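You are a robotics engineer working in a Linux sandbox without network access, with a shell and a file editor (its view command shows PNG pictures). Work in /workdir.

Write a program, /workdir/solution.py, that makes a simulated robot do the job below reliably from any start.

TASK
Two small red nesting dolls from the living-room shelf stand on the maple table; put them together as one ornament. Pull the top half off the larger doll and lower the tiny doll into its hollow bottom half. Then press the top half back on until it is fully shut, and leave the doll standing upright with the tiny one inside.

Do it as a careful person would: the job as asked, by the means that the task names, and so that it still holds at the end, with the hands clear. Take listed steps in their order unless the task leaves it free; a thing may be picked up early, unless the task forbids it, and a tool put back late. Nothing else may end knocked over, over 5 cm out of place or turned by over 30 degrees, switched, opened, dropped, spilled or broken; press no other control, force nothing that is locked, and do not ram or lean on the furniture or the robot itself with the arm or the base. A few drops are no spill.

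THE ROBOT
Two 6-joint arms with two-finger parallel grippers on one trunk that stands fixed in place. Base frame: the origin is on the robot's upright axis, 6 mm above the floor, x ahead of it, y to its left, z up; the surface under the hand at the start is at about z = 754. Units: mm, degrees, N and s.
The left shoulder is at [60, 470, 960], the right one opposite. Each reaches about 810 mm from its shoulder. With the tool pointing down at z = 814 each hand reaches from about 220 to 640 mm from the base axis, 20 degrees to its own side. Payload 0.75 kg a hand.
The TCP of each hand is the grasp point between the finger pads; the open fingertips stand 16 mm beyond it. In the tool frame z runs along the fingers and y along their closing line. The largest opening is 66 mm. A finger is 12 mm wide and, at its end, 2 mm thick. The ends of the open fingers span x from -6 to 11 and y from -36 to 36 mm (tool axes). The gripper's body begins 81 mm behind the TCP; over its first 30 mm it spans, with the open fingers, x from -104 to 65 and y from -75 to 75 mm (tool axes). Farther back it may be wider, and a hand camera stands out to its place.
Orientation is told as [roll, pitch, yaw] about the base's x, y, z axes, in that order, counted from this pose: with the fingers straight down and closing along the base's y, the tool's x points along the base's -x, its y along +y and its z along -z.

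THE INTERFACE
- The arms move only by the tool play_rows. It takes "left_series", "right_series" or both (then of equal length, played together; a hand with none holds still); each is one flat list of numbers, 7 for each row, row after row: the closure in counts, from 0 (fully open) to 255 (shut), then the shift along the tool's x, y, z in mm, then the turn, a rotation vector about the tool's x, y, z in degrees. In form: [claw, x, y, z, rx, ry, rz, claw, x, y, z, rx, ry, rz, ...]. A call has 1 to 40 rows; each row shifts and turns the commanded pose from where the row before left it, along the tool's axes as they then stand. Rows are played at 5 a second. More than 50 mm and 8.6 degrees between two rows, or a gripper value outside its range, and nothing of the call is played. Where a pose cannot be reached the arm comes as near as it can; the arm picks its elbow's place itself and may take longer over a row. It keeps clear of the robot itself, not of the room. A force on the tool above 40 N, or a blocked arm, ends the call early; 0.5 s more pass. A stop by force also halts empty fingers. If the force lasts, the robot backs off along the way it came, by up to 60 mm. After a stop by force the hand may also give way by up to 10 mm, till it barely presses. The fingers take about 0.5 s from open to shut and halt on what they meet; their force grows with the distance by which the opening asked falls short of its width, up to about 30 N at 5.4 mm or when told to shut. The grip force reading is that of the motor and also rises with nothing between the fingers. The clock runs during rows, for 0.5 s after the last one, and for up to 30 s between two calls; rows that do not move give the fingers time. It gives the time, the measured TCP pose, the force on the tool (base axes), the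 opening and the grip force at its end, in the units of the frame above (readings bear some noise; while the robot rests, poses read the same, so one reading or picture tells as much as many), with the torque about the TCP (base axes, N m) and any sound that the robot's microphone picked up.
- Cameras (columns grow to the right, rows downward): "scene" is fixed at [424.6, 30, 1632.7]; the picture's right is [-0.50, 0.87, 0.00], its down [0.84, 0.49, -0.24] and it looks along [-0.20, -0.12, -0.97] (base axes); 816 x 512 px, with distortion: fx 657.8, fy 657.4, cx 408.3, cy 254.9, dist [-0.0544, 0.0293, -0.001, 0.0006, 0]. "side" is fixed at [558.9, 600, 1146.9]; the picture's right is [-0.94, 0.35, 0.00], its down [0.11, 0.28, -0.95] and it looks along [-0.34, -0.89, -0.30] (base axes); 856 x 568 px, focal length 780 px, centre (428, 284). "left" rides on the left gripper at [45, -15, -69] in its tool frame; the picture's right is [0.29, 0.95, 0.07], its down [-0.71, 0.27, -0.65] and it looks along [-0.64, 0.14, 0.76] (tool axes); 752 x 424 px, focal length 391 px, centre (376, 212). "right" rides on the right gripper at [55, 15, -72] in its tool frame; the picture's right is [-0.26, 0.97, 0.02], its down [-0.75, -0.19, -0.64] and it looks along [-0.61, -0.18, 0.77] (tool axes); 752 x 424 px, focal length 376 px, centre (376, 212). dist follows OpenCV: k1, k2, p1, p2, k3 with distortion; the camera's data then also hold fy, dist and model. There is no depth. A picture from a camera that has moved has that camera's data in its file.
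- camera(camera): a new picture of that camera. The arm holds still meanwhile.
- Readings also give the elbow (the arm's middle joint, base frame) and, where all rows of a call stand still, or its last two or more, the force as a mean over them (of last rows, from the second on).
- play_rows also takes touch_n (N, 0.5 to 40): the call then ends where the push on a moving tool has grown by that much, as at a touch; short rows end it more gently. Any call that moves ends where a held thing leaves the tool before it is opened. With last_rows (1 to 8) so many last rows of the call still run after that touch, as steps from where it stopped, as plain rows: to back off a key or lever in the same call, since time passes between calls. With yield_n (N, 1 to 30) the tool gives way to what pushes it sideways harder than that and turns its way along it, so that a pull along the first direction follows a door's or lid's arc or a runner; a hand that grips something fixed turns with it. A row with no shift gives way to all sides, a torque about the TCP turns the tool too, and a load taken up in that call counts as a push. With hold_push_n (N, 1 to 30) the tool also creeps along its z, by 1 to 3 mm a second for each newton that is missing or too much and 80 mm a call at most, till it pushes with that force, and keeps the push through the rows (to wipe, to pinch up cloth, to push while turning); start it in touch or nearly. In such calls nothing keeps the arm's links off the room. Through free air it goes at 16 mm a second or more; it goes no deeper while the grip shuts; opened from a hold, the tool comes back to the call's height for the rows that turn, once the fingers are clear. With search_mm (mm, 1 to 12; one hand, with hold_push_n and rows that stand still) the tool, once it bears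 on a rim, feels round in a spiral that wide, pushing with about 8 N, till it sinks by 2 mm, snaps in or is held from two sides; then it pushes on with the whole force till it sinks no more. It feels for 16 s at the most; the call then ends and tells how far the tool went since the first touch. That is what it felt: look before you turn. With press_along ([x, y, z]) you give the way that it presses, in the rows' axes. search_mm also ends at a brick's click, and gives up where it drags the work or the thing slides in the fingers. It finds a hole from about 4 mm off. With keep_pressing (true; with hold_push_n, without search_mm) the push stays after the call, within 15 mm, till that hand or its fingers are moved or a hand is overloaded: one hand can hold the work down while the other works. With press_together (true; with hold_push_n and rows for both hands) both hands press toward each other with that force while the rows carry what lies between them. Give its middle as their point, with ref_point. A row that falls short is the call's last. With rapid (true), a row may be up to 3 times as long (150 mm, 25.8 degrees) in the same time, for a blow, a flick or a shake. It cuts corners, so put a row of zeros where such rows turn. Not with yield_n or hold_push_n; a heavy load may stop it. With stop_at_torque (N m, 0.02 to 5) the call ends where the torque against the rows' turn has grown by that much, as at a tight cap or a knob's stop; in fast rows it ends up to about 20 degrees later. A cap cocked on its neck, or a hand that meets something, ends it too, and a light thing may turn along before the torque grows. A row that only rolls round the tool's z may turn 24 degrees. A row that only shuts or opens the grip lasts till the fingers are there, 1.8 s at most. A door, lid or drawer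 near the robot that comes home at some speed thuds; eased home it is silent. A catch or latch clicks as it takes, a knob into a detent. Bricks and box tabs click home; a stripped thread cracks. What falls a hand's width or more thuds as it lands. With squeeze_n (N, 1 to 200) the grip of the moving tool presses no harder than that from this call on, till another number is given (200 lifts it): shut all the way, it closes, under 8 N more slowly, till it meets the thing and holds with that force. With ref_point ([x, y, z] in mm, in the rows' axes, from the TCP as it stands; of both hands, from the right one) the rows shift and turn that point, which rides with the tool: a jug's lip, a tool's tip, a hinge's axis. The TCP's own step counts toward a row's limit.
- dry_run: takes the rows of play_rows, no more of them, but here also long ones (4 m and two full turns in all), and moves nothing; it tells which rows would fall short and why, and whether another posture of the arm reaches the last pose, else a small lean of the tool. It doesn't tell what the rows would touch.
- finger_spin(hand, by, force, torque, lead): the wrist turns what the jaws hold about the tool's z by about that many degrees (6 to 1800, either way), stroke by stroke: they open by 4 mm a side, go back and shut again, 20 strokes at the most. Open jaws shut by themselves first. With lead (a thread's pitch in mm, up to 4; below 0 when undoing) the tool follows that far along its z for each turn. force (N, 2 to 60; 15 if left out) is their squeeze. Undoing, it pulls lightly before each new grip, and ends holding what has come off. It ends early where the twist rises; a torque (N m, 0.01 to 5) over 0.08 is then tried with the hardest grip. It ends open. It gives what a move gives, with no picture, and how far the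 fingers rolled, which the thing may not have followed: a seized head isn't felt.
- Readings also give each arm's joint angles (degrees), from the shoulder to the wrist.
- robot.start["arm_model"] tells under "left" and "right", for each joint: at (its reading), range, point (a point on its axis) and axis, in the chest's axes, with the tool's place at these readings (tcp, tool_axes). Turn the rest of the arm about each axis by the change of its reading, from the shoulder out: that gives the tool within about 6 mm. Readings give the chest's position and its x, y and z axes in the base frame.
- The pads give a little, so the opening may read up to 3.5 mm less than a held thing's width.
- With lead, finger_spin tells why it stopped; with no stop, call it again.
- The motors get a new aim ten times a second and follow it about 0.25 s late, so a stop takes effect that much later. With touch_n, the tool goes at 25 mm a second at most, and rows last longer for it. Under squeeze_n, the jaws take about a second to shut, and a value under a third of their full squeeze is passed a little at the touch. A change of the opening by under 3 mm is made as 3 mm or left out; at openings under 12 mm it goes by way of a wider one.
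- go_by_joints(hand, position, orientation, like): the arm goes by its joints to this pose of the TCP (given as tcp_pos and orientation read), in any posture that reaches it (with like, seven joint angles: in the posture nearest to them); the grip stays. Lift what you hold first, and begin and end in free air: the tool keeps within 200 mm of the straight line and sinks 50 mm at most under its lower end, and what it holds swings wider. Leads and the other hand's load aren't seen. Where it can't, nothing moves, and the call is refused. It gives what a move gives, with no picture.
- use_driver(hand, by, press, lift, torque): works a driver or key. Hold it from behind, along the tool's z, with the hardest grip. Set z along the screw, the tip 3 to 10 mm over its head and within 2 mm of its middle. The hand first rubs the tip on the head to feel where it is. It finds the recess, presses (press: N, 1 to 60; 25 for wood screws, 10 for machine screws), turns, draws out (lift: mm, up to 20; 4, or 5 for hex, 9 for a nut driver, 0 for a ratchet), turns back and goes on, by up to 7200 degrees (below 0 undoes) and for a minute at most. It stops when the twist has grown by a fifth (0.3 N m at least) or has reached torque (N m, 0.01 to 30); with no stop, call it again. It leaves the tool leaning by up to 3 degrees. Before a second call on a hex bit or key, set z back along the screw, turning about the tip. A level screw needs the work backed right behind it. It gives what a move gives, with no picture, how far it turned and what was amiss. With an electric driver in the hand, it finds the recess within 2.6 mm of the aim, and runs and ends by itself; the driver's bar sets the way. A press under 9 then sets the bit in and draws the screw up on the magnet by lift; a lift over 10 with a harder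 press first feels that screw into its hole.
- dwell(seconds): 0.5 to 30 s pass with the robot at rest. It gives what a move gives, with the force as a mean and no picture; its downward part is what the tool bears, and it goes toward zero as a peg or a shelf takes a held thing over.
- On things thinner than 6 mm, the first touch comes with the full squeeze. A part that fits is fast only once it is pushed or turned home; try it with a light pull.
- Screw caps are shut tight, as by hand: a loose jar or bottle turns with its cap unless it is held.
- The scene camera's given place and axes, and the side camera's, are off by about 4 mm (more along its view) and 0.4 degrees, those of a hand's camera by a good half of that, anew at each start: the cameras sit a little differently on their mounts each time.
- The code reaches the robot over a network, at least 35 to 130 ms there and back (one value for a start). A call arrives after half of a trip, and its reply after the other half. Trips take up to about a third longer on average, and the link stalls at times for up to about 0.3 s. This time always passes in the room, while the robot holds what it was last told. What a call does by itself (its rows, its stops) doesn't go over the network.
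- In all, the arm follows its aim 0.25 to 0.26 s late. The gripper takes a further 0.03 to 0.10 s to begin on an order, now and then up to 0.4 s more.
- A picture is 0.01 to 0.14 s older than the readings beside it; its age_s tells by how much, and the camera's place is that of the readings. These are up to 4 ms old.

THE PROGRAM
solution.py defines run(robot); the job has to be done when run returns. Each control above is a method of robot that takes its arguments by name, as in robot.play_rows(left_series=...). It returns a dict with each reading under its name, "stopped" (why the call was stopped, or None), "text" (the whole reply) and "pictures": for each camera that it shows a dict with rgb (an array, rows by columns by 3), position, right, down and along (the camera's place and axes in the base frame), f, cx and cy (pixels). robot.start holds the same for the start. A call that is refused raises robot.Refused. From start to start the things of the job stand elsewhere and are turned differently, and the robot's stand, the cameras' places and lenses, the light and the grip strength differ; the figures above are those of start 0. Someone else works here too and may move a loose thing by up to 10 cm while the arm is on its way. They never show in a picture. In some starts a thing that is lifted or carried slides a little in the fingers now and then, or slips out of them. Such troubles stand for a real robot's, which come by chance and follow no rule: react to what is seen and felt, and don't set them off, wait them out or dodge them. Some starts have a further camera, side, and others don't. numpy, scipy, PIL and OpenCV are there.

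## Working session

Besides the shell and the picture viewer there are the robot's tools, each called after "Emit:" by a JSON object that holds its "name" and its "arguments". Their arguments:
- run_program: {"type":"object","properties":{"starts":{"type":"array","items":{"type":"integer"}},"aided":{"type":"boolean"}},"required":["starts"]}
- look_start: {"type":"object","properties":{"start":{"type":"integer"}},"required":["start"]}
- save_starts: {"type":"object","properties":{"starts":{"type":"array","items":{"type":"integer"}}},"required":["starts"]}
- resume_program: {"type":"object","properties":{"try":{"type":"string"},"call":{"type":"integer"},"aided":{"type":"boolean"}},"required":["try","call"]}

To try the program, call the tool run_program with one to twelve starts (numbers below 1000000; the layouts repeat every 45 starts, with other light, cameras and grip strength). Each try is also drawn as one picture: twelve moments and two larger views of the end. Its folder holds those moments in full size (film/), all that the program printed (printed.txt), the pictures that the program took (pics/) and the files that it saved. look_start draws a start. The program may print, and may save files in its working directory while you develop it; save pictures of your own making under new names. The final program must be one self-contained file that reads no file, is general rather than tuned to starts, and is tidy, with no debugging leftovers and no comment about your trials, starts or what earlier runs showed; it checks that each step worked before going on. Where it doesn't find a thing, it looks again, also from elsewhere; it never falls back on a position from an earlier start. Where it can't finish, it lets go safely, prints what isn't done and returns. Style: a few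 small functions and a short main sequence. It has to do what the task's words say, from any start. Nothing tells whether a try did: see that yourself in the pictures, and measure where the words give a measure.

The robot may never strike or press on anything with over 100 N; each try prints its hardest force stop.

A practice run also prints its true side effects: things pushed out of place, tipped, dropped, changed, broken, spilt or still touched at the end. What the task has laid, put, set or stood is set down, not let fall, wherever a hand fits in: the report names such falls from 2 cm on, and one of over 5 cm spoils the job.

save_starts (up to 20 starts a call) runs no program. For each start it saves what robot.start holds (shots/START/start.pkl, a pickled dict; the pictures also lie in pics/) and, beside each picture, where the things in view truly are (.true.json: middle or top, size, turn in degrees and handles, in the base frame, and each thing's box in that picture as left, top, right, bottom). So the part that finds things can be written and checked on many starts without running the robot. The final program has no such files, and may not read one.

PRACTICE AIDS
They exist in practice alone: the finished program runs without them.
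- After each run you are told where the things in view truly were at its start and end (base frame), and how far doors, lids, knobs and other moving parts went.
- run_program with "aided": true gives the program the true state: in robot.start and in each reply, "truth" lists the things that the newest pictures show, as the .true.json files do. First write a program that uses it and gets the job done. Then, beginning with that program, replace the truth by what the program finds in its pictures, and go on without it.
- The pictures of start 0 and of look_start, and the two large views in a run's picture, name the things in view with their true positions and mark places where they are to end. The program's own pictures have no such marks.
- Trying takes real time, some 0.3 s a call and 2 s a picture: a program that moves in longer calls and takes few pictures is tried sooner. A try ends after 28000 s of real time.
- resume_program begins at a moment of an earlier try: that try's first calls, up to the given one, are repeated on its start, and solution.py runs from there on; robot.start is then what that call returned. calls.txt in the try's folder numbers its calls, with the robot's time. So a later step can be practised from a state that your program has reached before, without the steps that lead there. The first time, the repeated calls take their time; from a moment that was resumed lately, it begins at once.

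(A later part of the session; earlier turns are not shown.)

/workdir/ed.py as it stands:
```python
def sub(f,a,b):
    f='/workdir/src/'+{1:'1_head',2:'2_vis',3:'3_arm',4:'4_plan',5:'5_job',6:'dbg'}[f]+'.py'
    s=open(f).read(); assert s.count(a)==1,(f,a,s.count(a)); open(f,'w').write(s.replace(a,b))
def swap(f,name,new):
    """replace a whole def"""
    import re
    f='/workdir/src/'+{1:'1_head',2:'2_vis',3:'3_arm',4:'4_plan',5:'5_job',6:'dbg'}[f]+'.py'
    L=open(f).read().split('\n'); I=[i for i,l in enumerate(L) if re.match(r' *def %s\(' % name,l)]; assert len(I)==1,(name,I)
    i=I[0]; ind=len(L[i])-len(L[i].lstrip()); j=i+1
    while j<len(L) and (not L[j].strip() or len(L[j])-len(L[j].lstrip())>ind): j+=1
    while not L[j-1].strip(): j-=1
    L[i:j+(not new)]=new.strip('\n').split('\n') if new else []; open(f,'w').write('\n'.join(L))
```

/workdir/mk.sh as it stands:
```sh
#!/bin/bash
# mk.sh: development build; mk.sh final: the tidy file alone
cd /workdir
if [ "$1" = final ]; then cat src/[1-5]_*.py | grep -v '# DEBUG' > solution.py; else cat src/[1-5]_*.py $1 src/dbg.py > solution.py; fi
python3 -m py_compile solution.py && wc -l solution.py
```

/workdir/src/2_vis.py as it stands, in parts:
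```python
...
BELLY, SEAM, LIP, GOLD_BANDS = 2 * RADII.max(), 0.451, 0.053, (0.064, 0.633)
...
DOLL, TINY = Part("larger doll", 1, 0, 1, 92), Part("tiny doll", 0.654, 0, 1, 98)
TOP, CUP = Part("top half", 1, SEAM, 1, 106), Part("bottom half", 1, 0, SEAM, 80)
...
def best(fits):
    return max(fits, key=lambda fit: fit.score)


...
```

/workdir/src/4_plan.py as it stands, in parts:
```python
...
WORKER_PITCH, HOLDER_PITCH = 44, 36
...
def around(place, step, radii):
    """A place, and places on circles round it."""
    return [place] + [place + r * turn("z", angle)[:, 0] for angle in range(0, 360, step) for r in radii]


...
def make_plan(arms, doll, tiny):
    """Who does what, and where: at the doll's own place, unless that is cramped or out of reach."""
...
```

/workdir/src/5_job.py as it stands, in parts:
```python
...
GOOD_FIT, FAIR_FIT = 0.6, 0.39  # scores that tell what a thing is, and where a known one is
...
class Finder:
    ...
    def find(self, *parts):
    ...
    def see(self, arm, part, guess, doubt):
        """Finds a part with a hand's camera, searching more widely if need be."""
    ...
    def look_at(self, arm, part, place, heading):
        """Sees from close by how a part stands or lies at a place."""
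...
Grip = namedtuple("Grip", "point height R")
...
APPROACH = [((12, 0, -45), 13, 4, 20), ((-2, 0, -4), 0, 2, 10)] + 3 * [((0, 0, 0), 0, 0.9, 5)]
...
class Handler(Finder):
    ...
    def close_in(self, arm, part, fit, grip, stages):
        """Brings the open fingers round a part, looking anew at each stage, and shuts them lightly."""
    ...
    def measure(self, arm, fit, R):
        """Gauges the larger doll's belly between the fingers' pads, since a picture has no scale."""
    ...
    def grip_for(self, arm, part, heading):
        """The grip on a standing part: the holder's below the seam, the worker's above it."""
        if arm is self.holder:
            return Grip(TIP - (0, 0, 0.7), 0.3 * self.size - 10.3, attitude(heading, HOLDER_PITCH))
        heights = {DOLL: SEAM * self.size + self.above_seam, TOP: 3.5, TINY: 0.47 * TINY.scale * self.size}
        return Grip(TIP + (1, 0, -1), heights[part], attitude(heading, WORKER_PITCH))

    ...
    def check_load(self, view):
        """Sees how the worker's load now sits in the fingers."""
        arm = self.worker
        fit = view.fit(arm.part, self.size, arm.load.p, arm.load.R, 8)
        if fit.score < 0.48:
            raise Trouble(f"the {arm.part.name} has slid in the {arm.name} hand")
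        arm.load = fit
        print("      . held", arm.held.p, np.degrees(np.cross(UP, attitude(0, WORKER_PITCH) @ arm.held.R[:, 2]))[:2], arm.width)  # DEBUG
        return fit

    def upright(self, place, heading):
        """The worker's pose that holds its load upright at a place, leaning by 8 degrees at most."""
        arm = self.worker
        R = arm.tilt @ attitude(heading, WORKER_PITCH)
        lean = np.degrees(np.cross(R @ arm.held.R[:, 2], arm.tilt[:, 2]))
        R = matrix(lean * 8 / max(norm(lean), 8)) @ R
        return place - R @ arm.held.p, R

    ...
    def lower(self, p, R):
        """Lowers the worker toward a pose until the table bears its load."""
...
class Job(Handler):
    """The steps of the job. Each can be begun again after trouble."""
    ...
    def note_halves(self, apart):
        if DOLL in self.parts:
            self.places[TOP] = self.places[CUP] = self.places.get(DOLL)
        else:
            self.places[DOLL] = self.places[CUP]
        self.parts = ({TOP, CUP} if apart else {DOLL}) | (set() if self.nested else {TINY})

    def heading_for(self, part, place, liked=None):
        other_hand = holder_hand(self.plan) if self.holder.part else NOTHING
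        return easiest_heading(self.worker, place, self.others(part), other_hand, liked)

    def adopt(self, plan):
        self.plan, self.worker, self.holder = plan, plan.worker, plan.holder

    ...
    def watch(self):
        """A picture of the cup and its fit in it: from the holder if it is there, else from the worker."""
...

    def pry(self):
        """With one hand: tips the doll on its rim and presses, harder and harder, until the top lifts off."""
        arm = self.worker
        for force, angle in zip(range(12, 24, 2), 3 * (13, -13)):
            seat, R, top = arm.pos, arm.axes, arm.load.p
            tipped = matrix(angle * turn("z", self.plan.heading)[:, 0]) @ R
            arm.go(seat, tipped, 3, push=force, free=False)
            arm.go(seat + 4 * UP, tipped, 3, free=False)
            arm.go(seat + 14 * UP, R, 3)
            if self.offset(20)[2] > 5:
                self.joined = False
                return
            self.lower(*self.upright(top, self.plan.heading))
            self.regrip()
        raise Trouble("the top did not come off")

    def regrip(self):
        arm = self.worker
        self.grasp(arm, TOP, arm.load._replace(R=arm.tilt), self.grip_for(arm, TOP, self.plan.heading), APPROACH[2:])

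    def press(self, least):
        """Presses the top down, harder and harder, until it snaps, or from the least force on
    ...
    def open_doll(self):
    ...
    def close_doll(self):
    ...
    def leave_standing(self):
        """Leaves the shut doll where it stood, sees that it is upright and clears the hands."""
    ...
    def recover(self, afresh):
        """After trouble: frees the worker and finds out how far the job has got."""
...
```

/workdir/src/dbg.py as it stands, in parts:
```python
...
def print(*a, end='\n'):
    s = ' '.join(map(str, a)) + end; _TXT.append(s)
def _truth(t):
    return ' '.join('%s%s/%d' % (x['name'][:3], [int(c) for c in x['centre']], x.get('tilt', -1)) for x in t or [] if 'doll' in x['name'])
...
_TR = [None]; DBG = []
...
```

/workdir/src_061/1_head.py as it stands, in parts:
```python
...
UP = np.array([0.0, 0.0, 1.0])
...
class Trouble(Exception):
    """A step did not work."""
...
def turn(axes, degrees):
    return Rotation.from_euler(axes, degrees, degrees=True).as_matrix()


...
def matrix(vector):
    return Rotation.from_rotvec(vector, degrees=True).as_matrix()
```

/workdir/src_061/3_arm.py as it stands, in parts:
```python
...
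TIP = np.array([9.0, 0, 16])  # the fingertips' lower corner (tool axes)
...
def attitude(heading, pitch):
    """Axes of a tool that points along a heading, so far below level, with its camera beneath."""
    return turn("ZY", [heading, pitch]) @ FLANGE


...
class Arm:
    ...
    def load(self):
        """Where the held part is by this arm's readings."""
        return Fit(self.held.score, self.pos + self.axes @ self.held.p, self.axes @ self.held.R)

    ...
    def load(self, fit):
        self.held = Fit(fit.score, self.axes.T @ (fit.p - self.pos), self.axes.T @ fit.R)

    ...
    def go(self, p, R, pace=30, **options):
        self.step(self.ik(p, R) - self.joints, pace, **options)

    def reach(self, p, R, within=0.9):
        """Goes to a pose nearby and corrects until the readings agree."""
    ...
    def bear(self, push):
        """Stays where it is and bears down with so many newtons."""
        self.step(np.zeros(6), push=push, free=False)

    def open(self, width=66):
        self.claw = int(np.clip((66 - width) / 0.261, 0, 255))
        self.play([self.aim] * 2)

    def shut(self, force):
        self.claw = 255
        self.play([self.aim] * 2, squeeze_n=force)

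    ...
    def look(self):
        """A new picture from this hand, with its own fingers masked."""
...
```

```bash
cd /workdir && ./L 65.78 '> pry' 22 | sed 's/ sma\[[^ ]*//' | cut -c1-110; for s in 123 21 111; do echo == $s; sed -n '/> pry/,$p' runs/065_start$s/log.txt | grep -E '^    H|HEARD|Trouble|> pry' | sed 's/.*= /=/; s/ sma\[[^/]*\/[0-9]*//; s/  */ /g; s/, /,/g' | head -12; done
```

```text
 > pry
 . r 42.2 [561.0 -686.9 805.7] w 32.0 F [-6 5 18]
 . r 44.2 [561.6 -680.4 811.5] w 31.7 F [12 -9 -11]
 . r 46.0 [561.1 -678.7 821.8] w 31.7 F [7 -7 -10]
 . pic 14 sec[572,-672,792]/4 top[570,-672,820]/4
 . fit top half 0.76 [561.5 -678.7 800.7] moved [-2.0 -0.3 0.8] tilt [-1.3 0.1] H 60.1
 . held [14.5 0.1 15.4] [-1.0 -1.4] 31.7
 . fit bottom half 0.71 [564.1 -679.3 773.5] moved [-0.2 1.6 13.6] tilt [-0.6 -1.0] H 60.1
 H [-2.2 0.3 0.1] [-1 1] 0.76 0.71 W [-2.2 0.3 0.1] [-1 1] 0.76 0.71 = [-4.4 0.4 1.2] sec[572,-672,792]/4 top[
 . r 47.3 [565.1 -681.0 816.8] w 31.7 F [-11 8 4]
 . r 48.9 [565.3 -681.0 809.9] w 31.7 F [-9 5 6]
 . r 49.9 [565.7 -681.4 808.0] w 31.7 F [-1 0 5]
 . r 51.2 [566.7 -681.4 807.8] w 31.4 F [-9 6 8]
 . r 52.2 [566.6 -681.6 808.0] w 31.4 F [-4 4 -2]
 . r 53.3 [567.5 -681.9 808.7] w 51.5 F [4 -3 -2]
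 . r 54.3 [562.2 -682.1 806.0] w 51.5 F [9 -4 -3]
 . r 55.2 [562.9 -681.9 809.0] w 51.5 F [13 -10 -10]
 . r 56.2 [563.2 -681.2 808.4] w 51.5 F [4 -3 -2]
 . pic 15 sec[576,-675,778]/0 top[576,-675,806]/0
 . fit top half 0.77 [567.6 -681.8 786.3] moved [0.9 -0.6 -0.6] tilt [-0.4 2.0] H 60.1
 . r 57.3 [564.6 -681.8 808.0] w 51.5 F [-4 1 0]
 . pic 16 sec[576,-675,778]/0 top[576,-675,806]/0
== 123
 > pry
=[-3.6 0.5 -1.0] sec[575,-673,792]/6 top[572,-673,820]/6
Trouble: the top half has slid in the right hand
 > pry
=[-1.1 1.4 -1.0] sec[580,-674,796]/7 top[578,-671,824]/7
Trouble: the top half has slid in the right hand
 > pry
=[-3.9 1.0 -0.8] sec[577,-674,792]/6 top[575,-672,820]/6
=[ 2.3 -0.3 -1.4] sec[582,-674,794]/4 top[584,-675,822]/4
Trouble: the top half has slid in the right hand
 > pry
=[-3.1 0.6 -0.6] sec[579,-677,792]/4 top[577,-676,820]/4
== 21
 > pry
=[-3.8 0.7 -0.1] sec[526,-724,796]/5 top[525,-723,824]/5
=[ 2.1 -0.6 -1.0] sec[527,-724,792]/5 top[529,-726,820]/5
=[-1.1 0.6 -1.3] sec[531,-727,795]/5 top[530,-725,823]/5
=[ 2.6 -0.7 -1.2] sec[531,-728,791]/5 top[532,-730,819]/5
=[-0.2 0.5 -1.1] sec[532,-730,794]/4 top[532,-728,822]/4
=[ 3.8 -0.4 -1.1] sec[533,-728,791]/6 top[536,-729,819]/6
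Trouble: the top did not come off
 > pry
=[-2.3 0.5 -0.1] sec[538,-735,793]/3 top[537,-733,821]/3
=[ 3.1 -0.4 -0.8] sec[539,-734,791]/6 top[541,-734,819]/6
=[-1.0 0.5 -0.9] sec[540,-738,794]/4 top[539,-736,822]/4
== 111
 > pry
=[-3.3 0.8 -0.4] sec[526,-721,795]/5 top[524,-720,823]/5
=[ 1.5 -0.4 -1.0] sec[525,-723,791]/5 top[528,-723,819]/5
Trouble: stopped in row 1 (right hand): the held thing left the tool; the commanded pose is now the measured one
 HEARD pop 144.9
Trouble: stopped in row 7 (right hand): the held thing left the tool; the commanded pose is now the measured one
=[-50.4 -56.1 22.1] sec[468,-696,778]/76 top[338,-743,775]/106
=[-6.0 1.2 13.8] sec[468,-696,778]/76 top[338,-743,775]/106
Trouble: neither hand sees the tiny doll at the bottom half
Trouble: neither hand sees the tiny doll at the bottom half
Trouble: neither hand sees the tiny doll at the bottom half
=[-47.0 -61.9 31.3] sec[468,-696,777]/77 top[338,-743,775]/106
```

```bash
cd /workdir && for s in 111 123 21 66; do echo == $s; grep '\. held' runs/064_start$s/log.txt | sed 's/.*held//; s/  */ /g; s/\[ /[/g' | sed -n '1p;8,$p' | tr '\n' ';'; echo; tail -9 runs/064_start$s/log.txt | grep '\. r' | sed 's/  */ /g; s/\[ /[/g'; done; sed -n '/> pry/,$p' runs/065_start78/log.txt | grep -B9 -m1 Trouble | sed 's/lead \[[^]]*\]//; s/  */ /g; s/\[ /[/g' | cut -c1-120
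```

```text
== 111
 [30.7 -0.4 35.5] [-0.5 -0.3] 32.4; [29.2 -1.1 36.8] [-2.0 -5.1] 32.4; [28.4 -0.9 36.9] [-1.7 -2.8] 32.4; [27.7 -1.0 37.6] [-1.5 -4.0] 32.4; [27.0 -0.6 37.8] [-1.7 -5.1] 32.4; [27.3 -1.1 38.1] [-1.8 -5.7] 32.4; [28.9 -3.4 34.0] [-7.5 -2.4] 32.4; [28.6 0.5 36.7] [0.8 -0.7] 32.0;
 . r 157.9 [514.5 -730.5 804.3] lead [0.1 2.9 0.5 -1.8 -0.1 0.9] w 32.0 F [-10 7 25]
 . r 160.2 [517.1 -716.7 812.4] lead [-0.1 -2.0 0.2 -0.1 -0.2 0.0] w 32.0 F [11 -11 -8]
 . r 162.6 [517.1 -717.6 829.8] lead [-0.1 -2.0 0.2 -0.3 -0.3 -0.2] w 32.0 F [12 -11 -8]
== 123
 [29.7 -0.7 36.7] [-1.0 -3.1] 31.5; [28.8 -1.2 36.8] [-2.3 -4.5] 31.5; [27.7 -1.1 37.0] [-2.7 -6.5] 31.9; [30.4 0.3 35.6] [0.9 -0.6] 31.5; [29.6 -1.1 35.0] [-2.2 -1.8] 31.9; [29.0 -1.1 35.6] [-2.4 -2.2] 31.9; [30.6 -2.4 33.7] [-3.9 -0.6] 31.9;
 . r 141.1 [568.5 -687.7 804.8] lead [-0.1 3.0 0.7 -2.3 0.2 1.0] w 31.9 F [-8 6 22]
 . r 143.0 [567.8 -683.5 809.8] lead [0.1 -2.3 -0.1 -0.9 0.2 0.8] w 31.9 F [14 -10 -10]
 . r 145.6 [567.6 -683.8 824.5] lead [0.1 -2.3 0.2 -0.6 -0.6 0.1] w 31.9 F [12 -10 -10]
== 21
 [30.1 -0.4 35.7] [-1.4 0.3] 32.2; [29.9 -0.2 35.8] [-1.1 -0.1] 32.2; [29.6 -0.6 36.1] [-1.0 -0.3] 32.2; [29.2 -0.0 36.7] [-0.6 -2.3] 32.2; [29.0 -0.1 36.7] [-0.8 -2.1] 32.2; [29.3 -0.2 36.2] [-0.9 -1.5] 32.2;
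 . r 130.0 [516.7 -724.7 805.0] lead [0.1 3.2 0.4 -2.0 0.2 1.1] w 32.2 F [-10 6 23]
 . r 131.8 [520.5 -720.6 813.7] lead [-0.0 -1.9 -0.3 -0.9 -0.1 0.4] w 32.2 F [3 -2 -9]
 . r 134.5 [521.8 -721.7 832.0] lead [0.1 -2.0 0.6 0.4 -0.7 -0.7] w 32.2 F [12 -11 -8]
== 66
 [31.7 0.4 36.5] [-0.1 -0.2] 31.7; [31.3 0.2 35.9] [-1.0 0.1] 31.7; [30.3 -0.4 35.5] [-2.1 -0.9] 32.0; [29.4 -0.3 36.3] [-1.7 -3.6] 32.0;
 . r 113.0 [515.4 -726.1 805.4] lead [0.2 2.1 0.5 -0.7 -0.1 0.5] w 32.0 F [-8 5 18]
 . r 115.1 [520.3 -711.4 816.3] lead [-0.1 -2.0 0.4 0.4 -0.3 -0.7] w 32.0 F [12 -10 -8]
 . r 117.5 [521.8 -712.3 834.2] lead [0.1 -2.2 0.3 -1.5 -0.6 0.9] w 32.0 F [12 -10 -8]
 . fit top half 0.77 [567.4 -681.2 786.4] moved [-0.2 0.5 0.1] tilt [-0.5 2.1] H 60.1
 . r 59.7 [565.3 -682.1 808.4] w 32.0 F [-2 1 0]
 light top half -1.7
 . r 60.7 [566.4 -682.5 809.6] w 31.4 F [4 -2 0]
 . r 63.0 [563.6 -677.5 803.2] w 32.7 F [8 -4 5]
 . r 65.4 [567.4 -684.7 819.0] w 26.1 F [1 1 -6]
 . r 68.3 [567.6 -685.5 826.9] w 21.4 F [-7 5 6]
 . pic 17 sec[579, -681, 779]/3 sma[570, -616, 782]/0 top[579, -679, 807]/3
 . fit top half 0.38 [575.7 -684.1 797.0] moved [6.8 0.4 -6.8] tilt [-0.3 2.4] H 60.1
Trouble: the top half has slid in the right hand
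```

```bash
cd /workdir && cat > x_pry.py <<'E'
def run(robot):
    job = Job(robot)
    job.find(DOLL, TINY)
    place = job.places[DOLL]
    job.adopt(make_plan(job.arms, place, job.places[TINY]))
    heading = job.heading_for(DOLL, place)[1]
    arm = job.worker
    fit = job.measure(arm, job.look_at(arm, DOLL, place, heading), attitude(heading, WORKER_PITCH))
    fw, sd = turn('z', heading).T[:2]
    out = []
    for roll, h in ((8, 0), (-8, 0), (8, -3), (14, 0), (-14, 0), (14, -3), (20, 0)):
        if not job.joined: break
        grip = Grip(TIP + (1, 0, -1), SEAM * job.size + h, matrix(roll * fw) @ attitude(heading, WORKER_PITCH))
        fit = job.close_in(arm, DOLL, fit, grip, APPROACH[2:])
        arm.shut(200); w = arm.width
        arm.look(); t = _truth(_TR[0]).split('/')[1].split()[0]
        arm.open(BELLY * job.size + 17)
        out.append('%d,%d:w%.1f t%s%s' % (roll, h, w, t, '' if job.joined else '!'))
        fit = job.see(arm, DOLL, fit, 10)
    arm.look(); print(*out, 'end', job.joined, _truth(_TR[0]))
E
./mk.sh x_pry.py
```

```text
1381 solution.py
```

Emit:
{"name": "run_program", "arguments": {"starts": [111,123,21], "aided": true}}

```text
start 111: the program ran to its end; ended at 135 s after 122 calls; force stops 0; side effects: the hand isn't clear of nesting doll; picture: runs/066_start111/film.png
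truly, at the start (base frame, mm): second smallest nesting doll middle [524.0, -723.0, 777.0], turned 52.0 degrees; smallest nesting doll middle [461.0, -798.0, 781.0], turned 155.0 degrees
truly, at the end (base frame, mm): second smallest nesting doll middle [524.0, -719.0, 777.0], turned 49.0 degrees; smallest nesting doll middle [461.0, -798.0, 781.0], turned 155.0 degrees; top of the second smallest nesting doll middle [524.0, -719.0, 805.0], turned 49.0 degrees; poetry book middle [429.0, -1021.0, 795.0], turned 82.0 degrees; travel book middle [429.0, -1021.0, 774.0], turned 94.0 degrees; tea timer middle [834.0, -787.0, 824.0], turned 41.0 degrees; tumbler middle [870.0, -537.0, 808.0], turned 91.0 degrees; wooden tray middle [797.0, -1065.0, 793.0], turned 41.0 degrees
pop 28.6; snap 29.8; pop 41.5; snap 43.6; pop 57.8; snap 60.0; pop 68.5; snap 70.7; 8,0:w32.8 t0 -8,0:w32.4 t1 8,-3:w32.8 t0 14,0:w32.8 t0 -14,0:w33.1 t1 14,-3:w32.8 t5 20,0:w32.8 t4 end True sec[524, -719, 777]/0 sma[461, -798, 781]/0 top[524, -719, 805]/0

start 123: the program ran to its end; ended at 160 s after 130 calls; force stops 0; side effects: the hand isn't clear of nesting doll; picture: runs/066_start123/film.png
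truly, at the start (base frame, mm): second smallest nesting doll middle [573.0, -672.0, 778.0], turned 48.0 degrees; smallest nesting doll middle [570.0, -616.0, 782.0], turned 149.0 degrees; top of the second smallest nesting doll middle [573.0, -672.0, 806.0], turned 48.0 degrees
truly, at the end (base frame, mm): second smallest nesting doll middle [568.0, -667.0, 778.0], turned 47.0 degrees; smallest nesting doll middle [570.0, -616.0, 782.0], turned 149.0 degrees; top of the second smallest nesting doll middle [568.0, -667.0, 806.0], turned 47.0 degrees; tea timer middle [856.0, -686.0, 825.0], turned 44.0 degrees; tumbler middle [827.0, -521.0, 809.0], turned 1.0 degrees; poetry book middle [457.0, -1043.0, 796.0], turned 58.0 degrees; travel book middle [457.0, -1043.0, 775.0], turned 71.0 degrees; teaspoon middle [951.0, -538.0, 770.0], turned 63.0 degrees; wooden tray middle [897.0, -965.0, 794.0], turned 51.0 degrees
pop 48.2; snap 51.1; 8,0:w32.7 t0 -8,0:w32.7 t1 8,-3:w32.7 t0 14,0:w32.7 t2 -14,0:w33.1 t1 14,-3:w32.7 t4 20,0:w32.3 t8 end True sec[568, -667, 778]/0 sma[570, -616, 782]/0 top[568, -667, 806]/0

start 21: the program ran to its end; ended at 276 s after 149 calls; force stops 0; side effects: the hand isn't clear of nesting doll/cap; picture: runs/066_start21/film.png
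truly, at the start (base frame, mm): second smallest nesting doll middle [524.0, -723.0, 777.0], turned 52.0 degrees; smallest nesting doll middle [461.0, -798.0, 781.0], turned 155.0 degrees; top of the second smallest nesting doll middle [524.0, -723.0, 805.0], turned 52.0 degrees
truly, at the end (base frame, mm): second smallest nesting doll middle [527.0, -724.0, 777.0], turned 44.0 degrees; smallest nesting doll middle [461.0, -798.0, 781.0], turned 155.0 degrees; top of the second smallest nesting doll middle [527.0, -724.0, 805.0], turned 44.0 degrees; poetry book middle [429.0, -1021.0, 795.0], turned 82.0 degrees; travel book middle [429.0, -1021.0, 774.0], turned 94.0 degrees; tea timer middle [834.0, -787.0, 824.0], turned 41.0 degrees; tumbler middle [870.0, -537.0, 808.0], turned 91.0 degrees; wooden tray middle [797.0, -1065.0, 793.0], turned 41.0 degrees
pop 69.5; snap 71.7; pop 79.8; snap 82.3; 8,0:w32.9 t0 -8,0:w32.8 t0 8,-3:w32.8 t1 14,0:w32.4 t0 -14,0:w32.9 t2 14,-3:w32.9 t2 20,0:w32.4 t5 end True sec[527, -724, 777]/0 sma[461, -798, 781]/0 top[527, -724, 805]/0
```

```bash
cd /workdir && cat > x_pry.py <<'E'
def run(robot):
    job = Job(robot)
    job.find(DOLL, TINY)
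    place = job.places[DOLL]
    job.adopt(make_plan(job.arms, place, job.places[TINY]))
    heading = job.heading_for(DOLL, place)[1]
    arm = job.worker
    fit = job.measure(arm, job.look_at(arm, DOLL, place, heading), attitude(heading, WORKER_PITCH))
    fw, sd = turn('z', heading).T[:2]
    out = []
    for h, roll in product((2, 1, 0, -1), (7, -7)):
        grip = Grip(TIP + (1, 0, -1), SEAM * job.size + h, matrix(roll * fw) @ attitude(heading, WORKER_PITCH))
        fit = job.close_in(arm, DOLL, fit, grip, APPROACH[2:])
        arm.shut(200); w = arm.width; a = job.joined
        seat, R = arm.pos, arm.axes
        arm.go(seat + 10 * UP, R, 3); b = job.joined
        arm.look(); T = {x['name'][:3]: x for x in _TR[0] if 'doll' in x['name']}
        gap = T['top']['centre'][2] - T['sec']['centre'][2] - 28
        out.append('%d,%d:w%.1f %d%d g%d' % (roll, h, w, a, b, gap))
        if gap > 4: break
        arm.go(seat, R, 3, free=False); arm.bear(0)
        arm.open(BELLY * job.size + 17)
        fit = job.see(arm, DOLL, fit, 10)
    print(*out, 'end', job.joined, arm.width, _truth(_TR[0]))
E
./mk.sh x_pry.py
```

```text
1385 solution.py
```

Emit:
{"name": "run_program", "arguments": {"starts": [111,123,21], "aided": true}}

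```text
start 111: the program ran to its end; ended at 156 s after 139 calls; force stops 0; side effects: the hand isn't clear of nesting doll/cap; picture: runs/067_start111/film.png
truly, at the start (base frame, mm): second smallest nesting doll middle [524.0, -723.0, 777.0], turned 52.0 degrees; smallest nesting doll middle [461.0, -798.0, 781.0], turned 155.0 degrees
truly, at the end (base frame, mm): second smallest nesting doll middle [531.0, -730.0, 777.0], turned 46.0 degrees; smallest nesting doll middle [461.0, -798.0, 781.0], turned 155.0 degrees; top of the second smallest nesting doll middle [531.0, -730.0, 806.0], turned 46.0 degrees; poetry book middle [429.0, -1021.0, 795.0], turned 82.0 degrees; travel book middle [429.0, -1021.0, 774.0], turned 94.0 degrees; tea timer middle [834.0, -787.0, 824.0], turned 41.0 degrees; wooden tray middle [797.0, -1065.0, 793.0], turned 41.0 degrees
pop 83.4; 7,2:w32.4 11 g1 -7,2:w32.4 11 g0 7,1:w32.0 11 g0 -7,1:w32.4 00 g2 7,0:w32.4 00 g1 -7,0:w32.4 00 g2 7,-1:w32.4 00 g1 -7,-1:w32.4 00 g2 end False 51.5 sec[531, -730, 777]/0 sma[461, -798, 781]/0 top[531, -730, 806]/0

start 123: the program ran to its end; ended at 180 s after 153 calls; force stops 0; side effects: the hand isn't clear of nesting doll; picture: runs/067_start123/film.png
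truly, at the start (base frame, mm): second smallest nesting doll middle [573.0, -672.0, 778.0], turned 48.0 degrees; smallest nesting doll middle [570.0, -616.0, 782.0], turned 149.0 degrees; top of the second smallest nesting doll middle [573.0, -672.0, 806.0], turned 48.0 degrees
truly, at the end (base frame, mm): second smallest nesting doll middle [569.0, -663.0, 778.0], turned 32.0 degrees; smallest nesting doll middle [570.0, -616.0, 782.0], turned 149.0 degrees; top of the second smallest nesting doll middle [570.0, -663.0, 806.0], turned 43.0 degrees; tea timer middle [856.0, -686.0, 825.0], turned 44.0 degrees; tumbler middle [827.0, -521.0, 809.0], turned 1.0 degrees; poetry book middle [457.0, -1043.0, 796.0], turned 58.0 degrees; travel book middle [457.0, -1043.0, 775.0], turned 71.0 degrees; teaspoon middle [951.0, -538.0, 770.0], turned 63.0 degrees; wooden tray middle [897.0, -965.0, 794.0], turned 51.0 degrees
pop 139.3; snap 146.2; pop 154.8; snap 161.9; 7,2:w32.3 11 g0 -7,2:w31.9 11 g0 7,1:w31.9 11 g0 -7,1:w31.9 11 g0 7,0:w32.7 11 g0 -7,0:w32.3 00 g0 7,-1:w32.3 00 g0 -7,-1:w32.7 11 g0 end True 51.7 sec[569, -663, 778]/0 sma[570, -616, 782]/0 top[570, -663, 806]/0

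start 21: the program ran to its end; ended at 232 s after 189 calls; force stops 0; side effects: the hand isn't clear of nesting doll/cap; picture: runs/067_start21/film.png
truly, at the start (base frame, mm): second smallest nesting doll middle [524.0, -723.0, 777.0], turned 52.0 degrees; smallest nesting doll middle [461.0, -798.0, 781.0], turned 155.0 degrees; top of the second smallest nesting doll middle [524.0, -723.0, 805.0], turned 52.0 degrees
truly, at the end (base frame, mm): second smallest nesting doll middle [531.0, -726.0, 777.0], turned 49.0 degrees; smallest nesting doll middle [461.0, -798.0, 781.0], turned 155.0 degrees; top of the second smallest nesting doll middle [531.0, -727.0, 805.0], turned 50.0 degrees; tea timer middle [834.0, -787.0, 824.0], turned 41.0 degrees; poetry book middle [429.0, -1021.0, 795.0], turned 82.0 degrees; travel book middle [429.0, -1021.0, 774.0], turned 94.0 degrees; tumbler middle [870.0, -537.0, 808.0], turned 91.0 degrees; wooden tray middle [797.0, -1065.0, 793.0], turned 41.0 degrees
pop 59.9; snap 67.2; 7,2:w32.4 00 g0 -7,2:w32.0 11 g0 7,1:w32.4 11 g1 -7,1:w33.3 11 g0 7,0:w32.6 11 g0 -7,0:w33.3 11 g1 7,-1:w32.6 11 g0 -7,-1:w33.1 11 g0 end True 52.0 sec[531, -726, 777]/0 sma[461, -798, 781]/0 top[531, -727, 805]/0
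```

```bash
cd /workdir && f() { sed 's/  */ /g; s/\[ /[/g; s/, /,/g; s/ sma\[[^/]*\/[0-9]*//' | cut -c1-110; }; sed -n '/> pry/,$p' runs/065_start111/log.txt | grep -B5 -A3 -m2 Trouble | f; echo ====; sed -n '/> pry/,$p' runs/065_start123/log.txt | grep -B7 -m2 Trouble | grep -v 'fit\|Trouble' | f;  echo ====; sed -n '/> pry/,$p' runs/065_start78/log.txt | grep -B7 -m4 Trouble | tail -18| grep -v 'fit\|Trouble' | f
```

```text
 . fit top half 0.76 [521.6 -720.0 800.6] moved [1.9 -1.8 1.5] tilt [-0.8 6.2] H 59.8
 . held [11.5 -0.3 17.9] [3.5 4.3] 32.4
 . fit bottom half 0.88 [519.2 -720.5 774.7] moved [-1.9 -1.3 -2.8] tilt [-1.9 1.9] H 59.8
 H [1.6 -0.4 -1.0] [1 4] 0.76 0.88 W [1.6 -0.4 -1.0] [1 4] 0.76 0.88 = [1.5 -0.4 -1.0] sec[525,-723,791]/5 top
 . r 75.5 [517.7 -717.7 821.9] lead [0.0 0.0 0.0 0.0 0.0 0.0] w 0.0 F [3 -2 0]
Trouble: stopped in row 1 (right hand): the held thing left the tool; the commanded pose is now the measured o
 > recover
 . l 76.4 [288.5 -24.6 974.1] lead [0.0 0.0 0.0 0.0 0.0 0.0] w 65.9 F [-7 16 -6]
 . l 78.8 [289.3 -25.2 1009.2] lead [0.1 0.7 -0.4 -0.1 0.1 -0.1] w 65.9 F [-7 17 -6]
--
 . r 143.8 [409.0 -720.9 782.8] lead [0.1 -0.4 0.2 0.1 -0.3 -0.4] w 33.5 F [2 -3 -1]
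 light larger doll 0.0
 HEARD pop 144.9
 . r 144.9 [409.7 -721.2 783.3] lead [0.1 -0.4 0.1 -0.5 -0.2 0.0] w 33.1 F [7 -8 0]
 . r 147.1 [411.2 -722.1 833.3] lead [0.0 0.0 0.0 0.0 0.0 0.0] w 0.0 F [1 1 -2]
Trouble: stopped in row 7 (right hand): the held thing left the tool; the commanded pose is now the measured o
 > recover
 . l 148.1 [298.8 279.3 990.6] lead [0.3 1.0 -0.5 -0.7 -0.2 0.6] w 65.9 F [2 0 3]
 . l 150.4 [294.7 282.3 1031.1] lead [0.4 0.2 -1.2 -0.7 0.2 0.4] w 65.9 F [-1 0 -10]
====
 light top half -1.2
 . r 80.0 [565.6 -680.9 809.2] lead [-0.2 -0.9 -0.3 -0.6 -0.3 0.3] w 31.2 F [1 -1 1]
 . r 82.7 [563.3 -674.4 805.2] lead [-0.4 0.9 0.7 -0.1 -0.9 -1.1] w 32.3 F [3 -1 8]
 . r 84.5 [566.0 -681.5 813.6] lead [-0.3 -2.3 -0.0 2.5 -0.4 -2.8] w 32.3 F [1 -1 -9]
 . r 87.1 [564.7 -682.4 823.9] lead [-0.1 0.3 -0.5 -0.6 -0.2 0.2] w 32.3 F [-10 8 5]
 . pic 15 sec[576,-674,796]/11 top[576,-679,823]/11
--
 light top half -0.4
 . r 169.2 [566.2 -679.0 807.6] lead [0.0 -2.4 0.5 0.2 -0.5 -0.6] w 31.9 F [9 -6 -3]
 . r 171.9 [564.6 -672.1 803.9] lead [-0.4 0.9 0.8 -0.2 -0.8 -0.9] w 32.3 F [2 -1 9]
 . r 173.8 [566.0 -680.3 811.6] lead [-0.2 -2.3 -0.2 0.3 -0.3 -0.5] w 32.3 F [4 -1 -8]
 . r 176.4 [565.9 -679.2 822.9] lead [-0.2 0.4 -0.4 -0.1 -0.2 -0.4] w 32.3 F [-11 8 6]
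 . pic 26 sec[579,-670,796]/10 top[581,-675,824]/10
====
--
 . r 167.3 [501.4 -704.6 802.9] lead [0.0 1.1 -0.4 0.2 0.5 -0.4] w 32.3 F [-4 2 5]
 . r 168.9 [501.1 -705.5 795.5] lead [-0.2 1.2 -0.4 -0.0 0.4 -0.2] w 32.3 F [-7 5 10]
 . r 170.2 [501.3 -706.0 795.1] lead [0.1 1.6 -0.1 -0.1 0.6 -0.5] w 32.3 F [-3 1 8]
 . r 171.2 [500.8 -706.1 795.0] lead [0.0 -0.2 -0.1 0.8 0.0 -1.0] w 32.3 F [-1 2 -3]
 . r 172.9 [501.0 -706.9 795.2] lead [0.0 -0.2 -0.1 0.4 0.0 -0.8] w 46.2 F [2 -4 0]
 . r 175.2 [480.6 -707.8 822.5] lead [-0.2 -1.1 0.2 0.2 0.5 -0.4] w 46.2 F [10 -8 -11]
 . r 176.8 [460.7 -708.5 865.2] lead [-0.2 -1.1 0.1 -0.5 -0.1 0.1] w 46.2 F [9 -8 -10]
--
 . r 253.4 [508.4 -713.4 805.6] lead [0.1 -0.2 0.1 1.0 -0.1 -1.3] w 32.3 F [0 -2 0]
 . r 256.2 [506.1 -708.1 800.1] lead [0.0 1.3 1.0 3.5 -0.6 -4.4] w 32.7 F [6 -3 7]
 HEARD snap 257.9
 . r 257.9 [508.2 -716.4 810.9] lead [-0.0 -1.4 -0.2 1.9 0.1 -2.2] w 32.3 F [4 -3 -8]
 . r 260.7 [507.5 -713.7 819.8] lead [-0.3 1.1 -0.7 0.1 0.5 -0.3] w 32.3 F [-8 8 4]
 . pic 39 sec[522,-706,795]/10 top[522,-710,823]/10
```

```bash
cd /workdir && cat > e.py <<'E'
from ed import *
swap(5,'pry','''    def pry(self):
        """With one hand: rocks the doll on its rim, harder and harder, and lifts the loosened top off."""
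        arm = self.worker
        seat, R, tip = arm.pos, arm.axes, matrix(12 * turn("z", self.plan.heading)[:, 0])
        tipped = arm.load.p + tip @ (seat - arm.load.p)
        for force in range(11, 22, 2):
            arm.go(tipped, tip @ R, 3, push=force, free=False)
            arm.go(tipped + 4 * UP, tip @ R, 3, free=False)
            print("   pried", force, self.joined, arm.width, "%.1f" % arm.tip_height)  # DEBUG
            if not self.joined:
                break
            arm.reach(seat, R, 2)
            self.check_load(arm.look())
        arm.reach(seat + 14 * UP, R, 2)
        cup = self.watch()[1]
        print("   pried cup %.2f" % cup.score, cup.p - self.cup.p, _truth(_TR[0]))  # DEBUG
        if cup.score <= FAIR_FIT or (cup.p - self.cup.p)[2] > 7:
            self.lower(seat, R)
            raise Trouble("the top did not come off")
        self.joined = False
''')
sub(5,'''SEAM * self.size + self.above_seam,''','''SEAM * self.size + self.above_seam - 1.5 * self.plan.alone,''')
E
python3 e.py; cat > x_alone.py <<'E'
def run(robot):
    job = Job(robot); n = 0; bad = 0
    while n < 3 and bad < 6:
        try:
            job.nested = False; job.note_halves(apart=TOP in job.parts) if job.places else None
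            if DOLL in job.parts: job.open_doll()
            job.close_doll(); job.leave_standing(); n += 1; print('OK')
        except Trouble as t:
            print('T:', str(t)[:28]); bad += 1
            with suppress(Trouble): job.recover(False)
E
./mk.sh x_alone.py
```

```text
1376 solution.py
```

Emit:
{"name": "run_program", "arguments": {"starts": [33,123,21,66], "aided": true}}

```text
start 33: the program ran to its end; ended at 53 s after 47 calls; force stops 0; side effects: nesting doll is still touched; nesting doll/cap is still touched; picture: runs/068_start33/film.png
truly, at the start (base frame, mm): second smallest nesting doll middle [573.0, -672.0, 778.0], turned 48.0 degrees; smallest nesting doll middle [570.0, -616.0, 782.0], turned 149.0 degrees; poetry book middle [457.0, -1043.0, 796.0], turned 58.0 degrees; travel book middle [457.0, -1044.0, 775.0], turned 71.0 degrees
truly, at the end (base frame, mm): second smallest nesting doll middle [577.0, -675.0, 780.0], turned 52.0 degrees; smallest nesting doll middle [570.0, -616.0, 782.0], turned 149.0 degrees; top of the second smallest nesting doll middle [575.0, -671.0, 808.0], turned 52.0 degrees; tea timer middle [856.0, -686.0, 825.0], turned 44.0 degrees; tumbler middle [827.0, -521.0, 809.0], turned 1.0 degrees; poetry book middle [457.0, -1043.0, 796.0], turned 58.0 degrees; travel book middle [457.0, -1044.0, 775.0], turned 71.0 degrees; teaspoon middle [951.0, -538.0, 770.0], turned 63.0 degrees; wooden tray middle [897.0, -965.0, 794.0], turned 51.0 degrees

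start 123: the program ran to its end; ended at 187 s after 140 calls; force stops 0; side effects: nesting doll is still touched; nesting doll/cap is still touched; picture: runs/068_start123/film.png
truly, at the start (base frame, mm): second smallest nesting doll middle [573.0, -672.0, 778.0], turned 48.0 degrees; smallest nesting doll middle [570.0, -616.0, 782.0], turned 149.0 degrees; top of the second smallest nesting doll middle [573.0, -672.0, 806.0], turned 48.0 degrees
truly, at the end (base frame, mm): second smallest nesting doll middle [575.0, -668.0, 781.0], turned 51.0 degrees; smallest nesting doll middle [570.0, -616.0, 782.0], turned 149.0 degrees; top of the second smallest nesting doll middle [574.0, -665.0, 809.0], turned 51.0 degrees; tea timer middle [856.0, -686.0, 825.0], turned 44.0 degrees; tumbler middle [827.0, -521.0, 809.0], turned 1.0 degrees; poetry book middle [457.0, -1043.0, 796.0], turned 58.0 degrees; travel book middle [457.0, -1043.0, 775.0], turned 71.0 degrees; teaspoon middle [951.0, -538.0, 770.0], turned 63.0 degrees; wooden tray middle [897.0, -965.0, 794.0], turned 51.0 degrees

start 21: the program ran to its end; ended at 209 s after 152 calls; force stops 0; side effects: nesting doll is still touched; nesting doll/cap is still touched; picture: runs/068_start21/film.png
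truly, at the start (base frame, mm): second smallest nesting doll middle [524.0, -723.0, 777.0], turned 52.0 degrees; smallest nesting doll middle [461.0, -798.0, 781.0], turned 155.0 degrees; top of the second smallest nesting doll middle [524.0, -723.0, 805.0], turned 52.0 degrees
truly, at the end (base frame, mm): second smallest nesting doll middle [520.0, -725.0, 780.0], turned 51.0 degrees; smallest nesting doll middle [461.0, -798.0, 781.0], turned 155.0 degrees; top of the second smallest nesting doll middle [519.0, -721.0, 808.0], turned 49.0 degrees; poetry book middle [429.0, -1021.0, 795.0], turned 82.0 degrees; travel book middle [429.0, -1021.0, 774.0], turned 94.0 degrees; tea timer middle [834.0, -787.0, 824.0], turned 41.0 degrees; tumbler middle [870.0, -537.0, 808.0], turned 91.0 degrees; wooden tray middle [797.0, -1065.0, 793.0], turned 41.0 degrees

start 66: the program ran to its end; ended at 47 s after 42 calls; force stops 0; side effects: nesting doll is still touched; nesting doll/cap is still touched; picture: runs/068_start66/film.png
truly, at the start (base frame, mm): second smallest nesting doll middle [524.0, -723.0, 777.0], turned 52.0 degrees; smallest nesting doll middle [461.0, -798.0, 781.0], turned 155.0 degrees
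truly, at the end (base frame, mm): second smallest nesting doll middle [524.0, -725.0, 780.0], turned 49.0 degrees; smallest nesting doll middle [461.0, -798.0, 781.0], turned 155.0 degrees; top of the second smallest nesting doll middle [525.0, -721.0, 808.0], turned 48.0 degrees; poetry book middle [429.0, -1021.0, 795.0], turned 82.0 degrees; travel book middle [429.0, -1021.0, 774.0], turned 94.0 degrees; tea timer middle [834.0, -787.0, 824.0], turned 41.0 degrees; wooden tray middle [797.0, -1065.0, 793.0], turned 41.0 degrees
```

```bash
cd /workdir && cat > P <<'E'
#!/bin/bash
for f in runs/0$1_start*/log.txt; do echo "== ${f:5:12}"; grep -E 'pried|^T:|^OK|> press|lifted' $f | sed 's/ sma\[[^/]*\/[0-9]*//; s/ top\[.*//; s/pried//; s/> press/p/; s/  */ /g; s/\[ /[/g; s/, /,/g; s/True/-/; s/False/POP/' | tr '\n' ';' | sed 's/OK;/OK\n/g'; echo; done
E
chmod +x P; ./P 68
```

```text
== 068_start123
 11 - 31.5 2.9; 13 POP 31.9 2.1; cup 0.82 [1.6 0.2 0.7] sec[573,-672,778]/0; p 15;OK
 11 - 32.3 0.7;T: the top half has slid in the;
== 068_start21/
 11 - 32.0 1.7; 13 - 32.0 1.7; 15 POP 31.9 1.8; cup 0.68 [-1.1 -2.2 -0.1] sec[522,-722,777]/0; p 15;OK
 11 - 32.0 2.4; 13 - 32.0 2.0; 15 - 32.6 2.3;T: the top half has slid in the;
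== 068_start33/
 11 - 32.5 0.0;T: the top half has slid in the;
== 068_start66/
 11 - 32.4 1.2;T: the top half has slid in the;
```

```bash
cd /workdir && cat > e.py <<'E'
from ed import *
swap(5,'pry','''    def pry(self):
        """With one hand: rocks the doll on its rim, harder and harder, and lifts the loosened top off."""
        arm, heading, seam = self.worker, self.plan.heading, self.worker.load.p
        tip = matrix(12 * turn("z", heading)[:, 0])
        for force in range(12, 23, 2):
            p, R = self.upright(seam, heading)
            p, R = seam + tip @ (p - seam), tip @ R
            arm.go(p, R, 3, push=force, free=False)
            arm.go(p + 4 * UP, R, 3, free=False)
            print("   pried", force, self.joined, "%.1f" % arm.tip_height, np.degrees(np.cross(UP, attitude(0, WORKER_PITCH) @ arm.held.R[:, 2]))[:2].astype(int))  # DEBUG
            if not self.joined:
                break
            self.check_load(arm.look())
            tip = tip.T if ALT[0] else tip
        arm.reach(*self.upright(seam + 14 * UP, heading), 2)
        cup = self.watch()[1]
        print("   pried cup %.2f" % cup.score, (cup.p - self.cup.p).astype(int), _truth(_TR[0]))  # DEBUG
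        if cup.score <= FAIR_FIT or (cup.p - self.cup.p)[2] > 7:
            self.lower(*self.upright(seam, heading))
            raise Trouble("the top did not come off")
        self.joined = False
''')
sub(5,'''        if fit.score < 0.48:
            raise Trouble(f"the {arm.part.name} has slid in the {arm.name} hand")
''','''        if fit.score < 0.48:
            leans = [matrix(lean) @ arm.load.R for lean in around(np.zeros(3), 45, [9])]
            fit = best(view.fit(arm.part, self.size, arm.load.p, R, 8) for R in leans)
            if fit.score < GOOD_FIT:
                raise Trouble(f"the {arm.part.name} has slid in the {arm.name} hand")
''')
E
python3 e.py; cat > x_alone.py <<'E'
ALT = [False]
def run(robot):
    job = Job(robot); n = 0; bad = 0
    while n + bad < 5:
        try:
            job.nested = False; job.note_halves(apart=TOP in job.parts) if job.places else None
            if DOLL in job.parts: ALT[0] = not ALT[0]; print('   pried', 'ALT' if ALT[0] else 'SAME'); job.open_doll()
            job.close_doll(); job.leave_standing(); n += 1; print('OK')
        except Trouble as t:
            print('T:', str(t)[4:24]); bad += 1
            with suppress(Trouble): job.recover(afresh=False)
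E
./mk.sh x_alone.py
```

```text
1381 solution.py
```

Emit:
{"name": "run_program", "arguments": {"starts": [33,123,21,66], "aided": true}}

```text
start 33: the program ran to its end; ended at 511 s after 382 calls; force stops 0; side effects: none; picture: runs/069_start33/film.png
truly, at the start (base frame, mm): second smallest nesting doll middle [573.0, -672.0, 778.0], turned 48.0 degrees; smallest nesting doll middle [570.0, -616.0, 782.0], turned 149.0 degrees; poetry book middle [457.0, -1043.0, 796.0], turned 58.0 degrees; travel book middle [457.0, -1044.0, 775.0], turned 71.0 degrees
truly, at the end (base frame, mm): second smallest nesting doll middle [574.0, -675.0, 778.0], turned 23.0 degrees; smallest nesting doll middle [570.0, -616.0, 782.0], turned 149.0 degrees
pop 57.0; T: top did not come off; snap 136.5; pop 145.6; snap 217.5; OK; pop 268.6; snap 373.1; OK; T: top half has slid in; T: larger doll is nowhe

start 123: the program ran to its end; ended at 410 s after 280 calls; force stops 0; side effects: none; picture: runs/069_start123/film.png
truly, at the start (base frame, mm): second smallest nesting doll middle [573.0, -672.0, 778.0], turned 48.0 degrees; smallest nesting doll middle [570.0, -616.0, 782.0], turned 149.0 degrees; top of the second smallest nesting doll middle [573.0, -672.0, 806.0], turned 48.0 degrees
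truly, at the end (base frame, mm): second smallest nesting doll middle [618.0, -749.0, 778.0], turned 55.0 degrees; smallest nesting doll middle [570.0, -616.0, 782.0], turned 149.0 degrees
pop 38.2; T: fingers have gripped; snap 51.8; pop 91.9; snap 164.0; OK; pop 225.7; T: e is no table under ; T: her hand sees the to; T: top half is nowhere

start 21: the program ran to its end; ended at 493 s after 337 calls; force stops 0; side effects: none; picture: runs/069_start21/film.png
truly, at the start (base frame, mm): second smallest nesting doll middle [524.0, -723.0, 777.0], turned 52.0 degrees; smallest nesting doll middle [461.0, -798.0, 781.0], turned 155.0 degrees; top of the second smallest nesting doll middle [524.0, -723.0, 805.0], turned 52.0 degrees
truly, at the end (base frame, mm): second smallest nesting doll middle [510.0, -726.0, 777.0], turned 46.0 degrees; smallest nesting doll middle [461.0, -798.0, 781.0], turned 155.0 degrees
pop 57.0; snap 136.8; OK; pop 183.2; T: top did not come off; snap 202.3; pop 246.7; T: top did not come off; snap 317.8; T: top half has slid in; pop 397.6; snap 472.1; OK

start 66: the program ran to its end; ended at 534 s after 427 calls; force stops 0; side effects: none; picture: runs/069_start66/film.png
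truly, at the start (base frame, mm): second smallest nesting doll middle [524.0, -723.0, 777.0], turned 52.0 degrees; smallest nesting doll middle [461.0, -798.0, 781.0], turned 155.0 degrees
truly, at the end (base frame, mm): second smallest nesting doll middle [513.0, -696.0, 777.0], turned 53.0 degrees; smallest nesting doll middle [461.0, -798.0, 781.0], turned 155.0 degrees
pop 40.1; T: fingers have gripped; snap 53.1; pop 104.5; snap 213.6; OK; pop 258.7; T: fingers have gripped; snap 267.7; pop 303.5; snap 381.0; OK; pop 430.1; snap 514.4; OK
```

```bash
cd /workdir && ./P 69
```

```text
== 069_start123
 ALT;T: fingers have gripped; SAME; 12 POP 2.4 [0 1]; cup 0.84 [0 0 0] sec[573,-669,778]/0; p 15;OK
 ALT; 12 - 2.7 [0 1]; 14 - 1.8 [-3 2]; 16 - -1.7 [8 2]; 18 POP -9.7 [0 2]; cup 0.39 [0 0 0] sec[571,-670,806]/8;T: e is no table under ;T: her hand sees the to;T: top half is nowhere ;
== 069_start21/
 ALT; 12 - 2.5 [0 1]; 14 POP 2.0 [-2 2]; cup 0.78 [-1 3 0] sec[521,-718,777]/0; p 15;OK
 SAME; 12 POP 1.1 [0 1]; cup 0.72 [0 -2 16] sec[519,-718,793]/6;T: top did not come off; ALT; 12 - 1.8 [-1 2]; 14 POP -1.0 [-6 2]; cup 0.50 [-5 0 18] sec[517,-720,791]/15;T: top did not come off; SAME; 12 - 1.7 [-1 0]; 14 - 1.3 [-1 1]; 16 - 0.8 [-2 4]; 18 - -1.5 [-8 5]; 20 - -3.8 [-8 7]; 22 - -8.2 [-5 9];T: top half has slid in; ALT; 12 - 2.1 [0 1]; 14 POP 1.7 [-1 2]; cup 0.72 [0 3 0] sec[511,-726,777]/0; p 15;OK

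== 069_start33/
 ALT; 12 - 2.5 [0 0]; 14 - 2.0 [0 1]; 16 POP -1.3 [9 5]; cup 0.76 [-2 0 19] sec[576,-676,797]/6;T: top did not come off; SAME; 12 - 1.2 [0 0]; 14 - 1.2 [0 0]; 16 POP 1.3 [0 0]; cup 0.85 [2 4 -1] sec[577,-677,778]/0; p 15;OK
 ALT; 12 - 1.2 [0 1]; 14 POP 0.6 [0 0]; cup 0.85 [-1 -7 0] sec[574,-683,778]/0; p 15; p 16;OK
 SAME; 12 - 0.5 [0 1]; 14 - -2.0 [-9 1]; 16 - -2.5 [-9 1]; 18 - -4.2 [-8 2]; 20 - -7.8 [-5 1];T: top half has slid in; ALT;T: larger doll is nowhe;
== 069_start66/
 ALT;T: fingers have gripped; SAME; 12 - 2.6 [-1 1]; 14 - 1.9 [-2 0]; 16 - 1.8 [-2 1]; 18 - 1.8 [-2 3]; 20 POP 1.3 [-2 7]; cup 0.78 [-5 8 -1] sec[517,-711,777]/0; p 15; lifted -0.4 sec[516,-708,777]/0; p 16;OK
 ALT;T: fingers have gripped; SAME; 12 POP 3.0 [0 0]; cup 0.76 [0 0 0] sec[516,-704,777]/0; p 15;OK
 ALT; 12 - 3.4 [-1 1]; 14 POP 2.7 [-2 3]; cup 0.82 [0 4 -1] sec[513,-696,777]/0; p 15;OK
```

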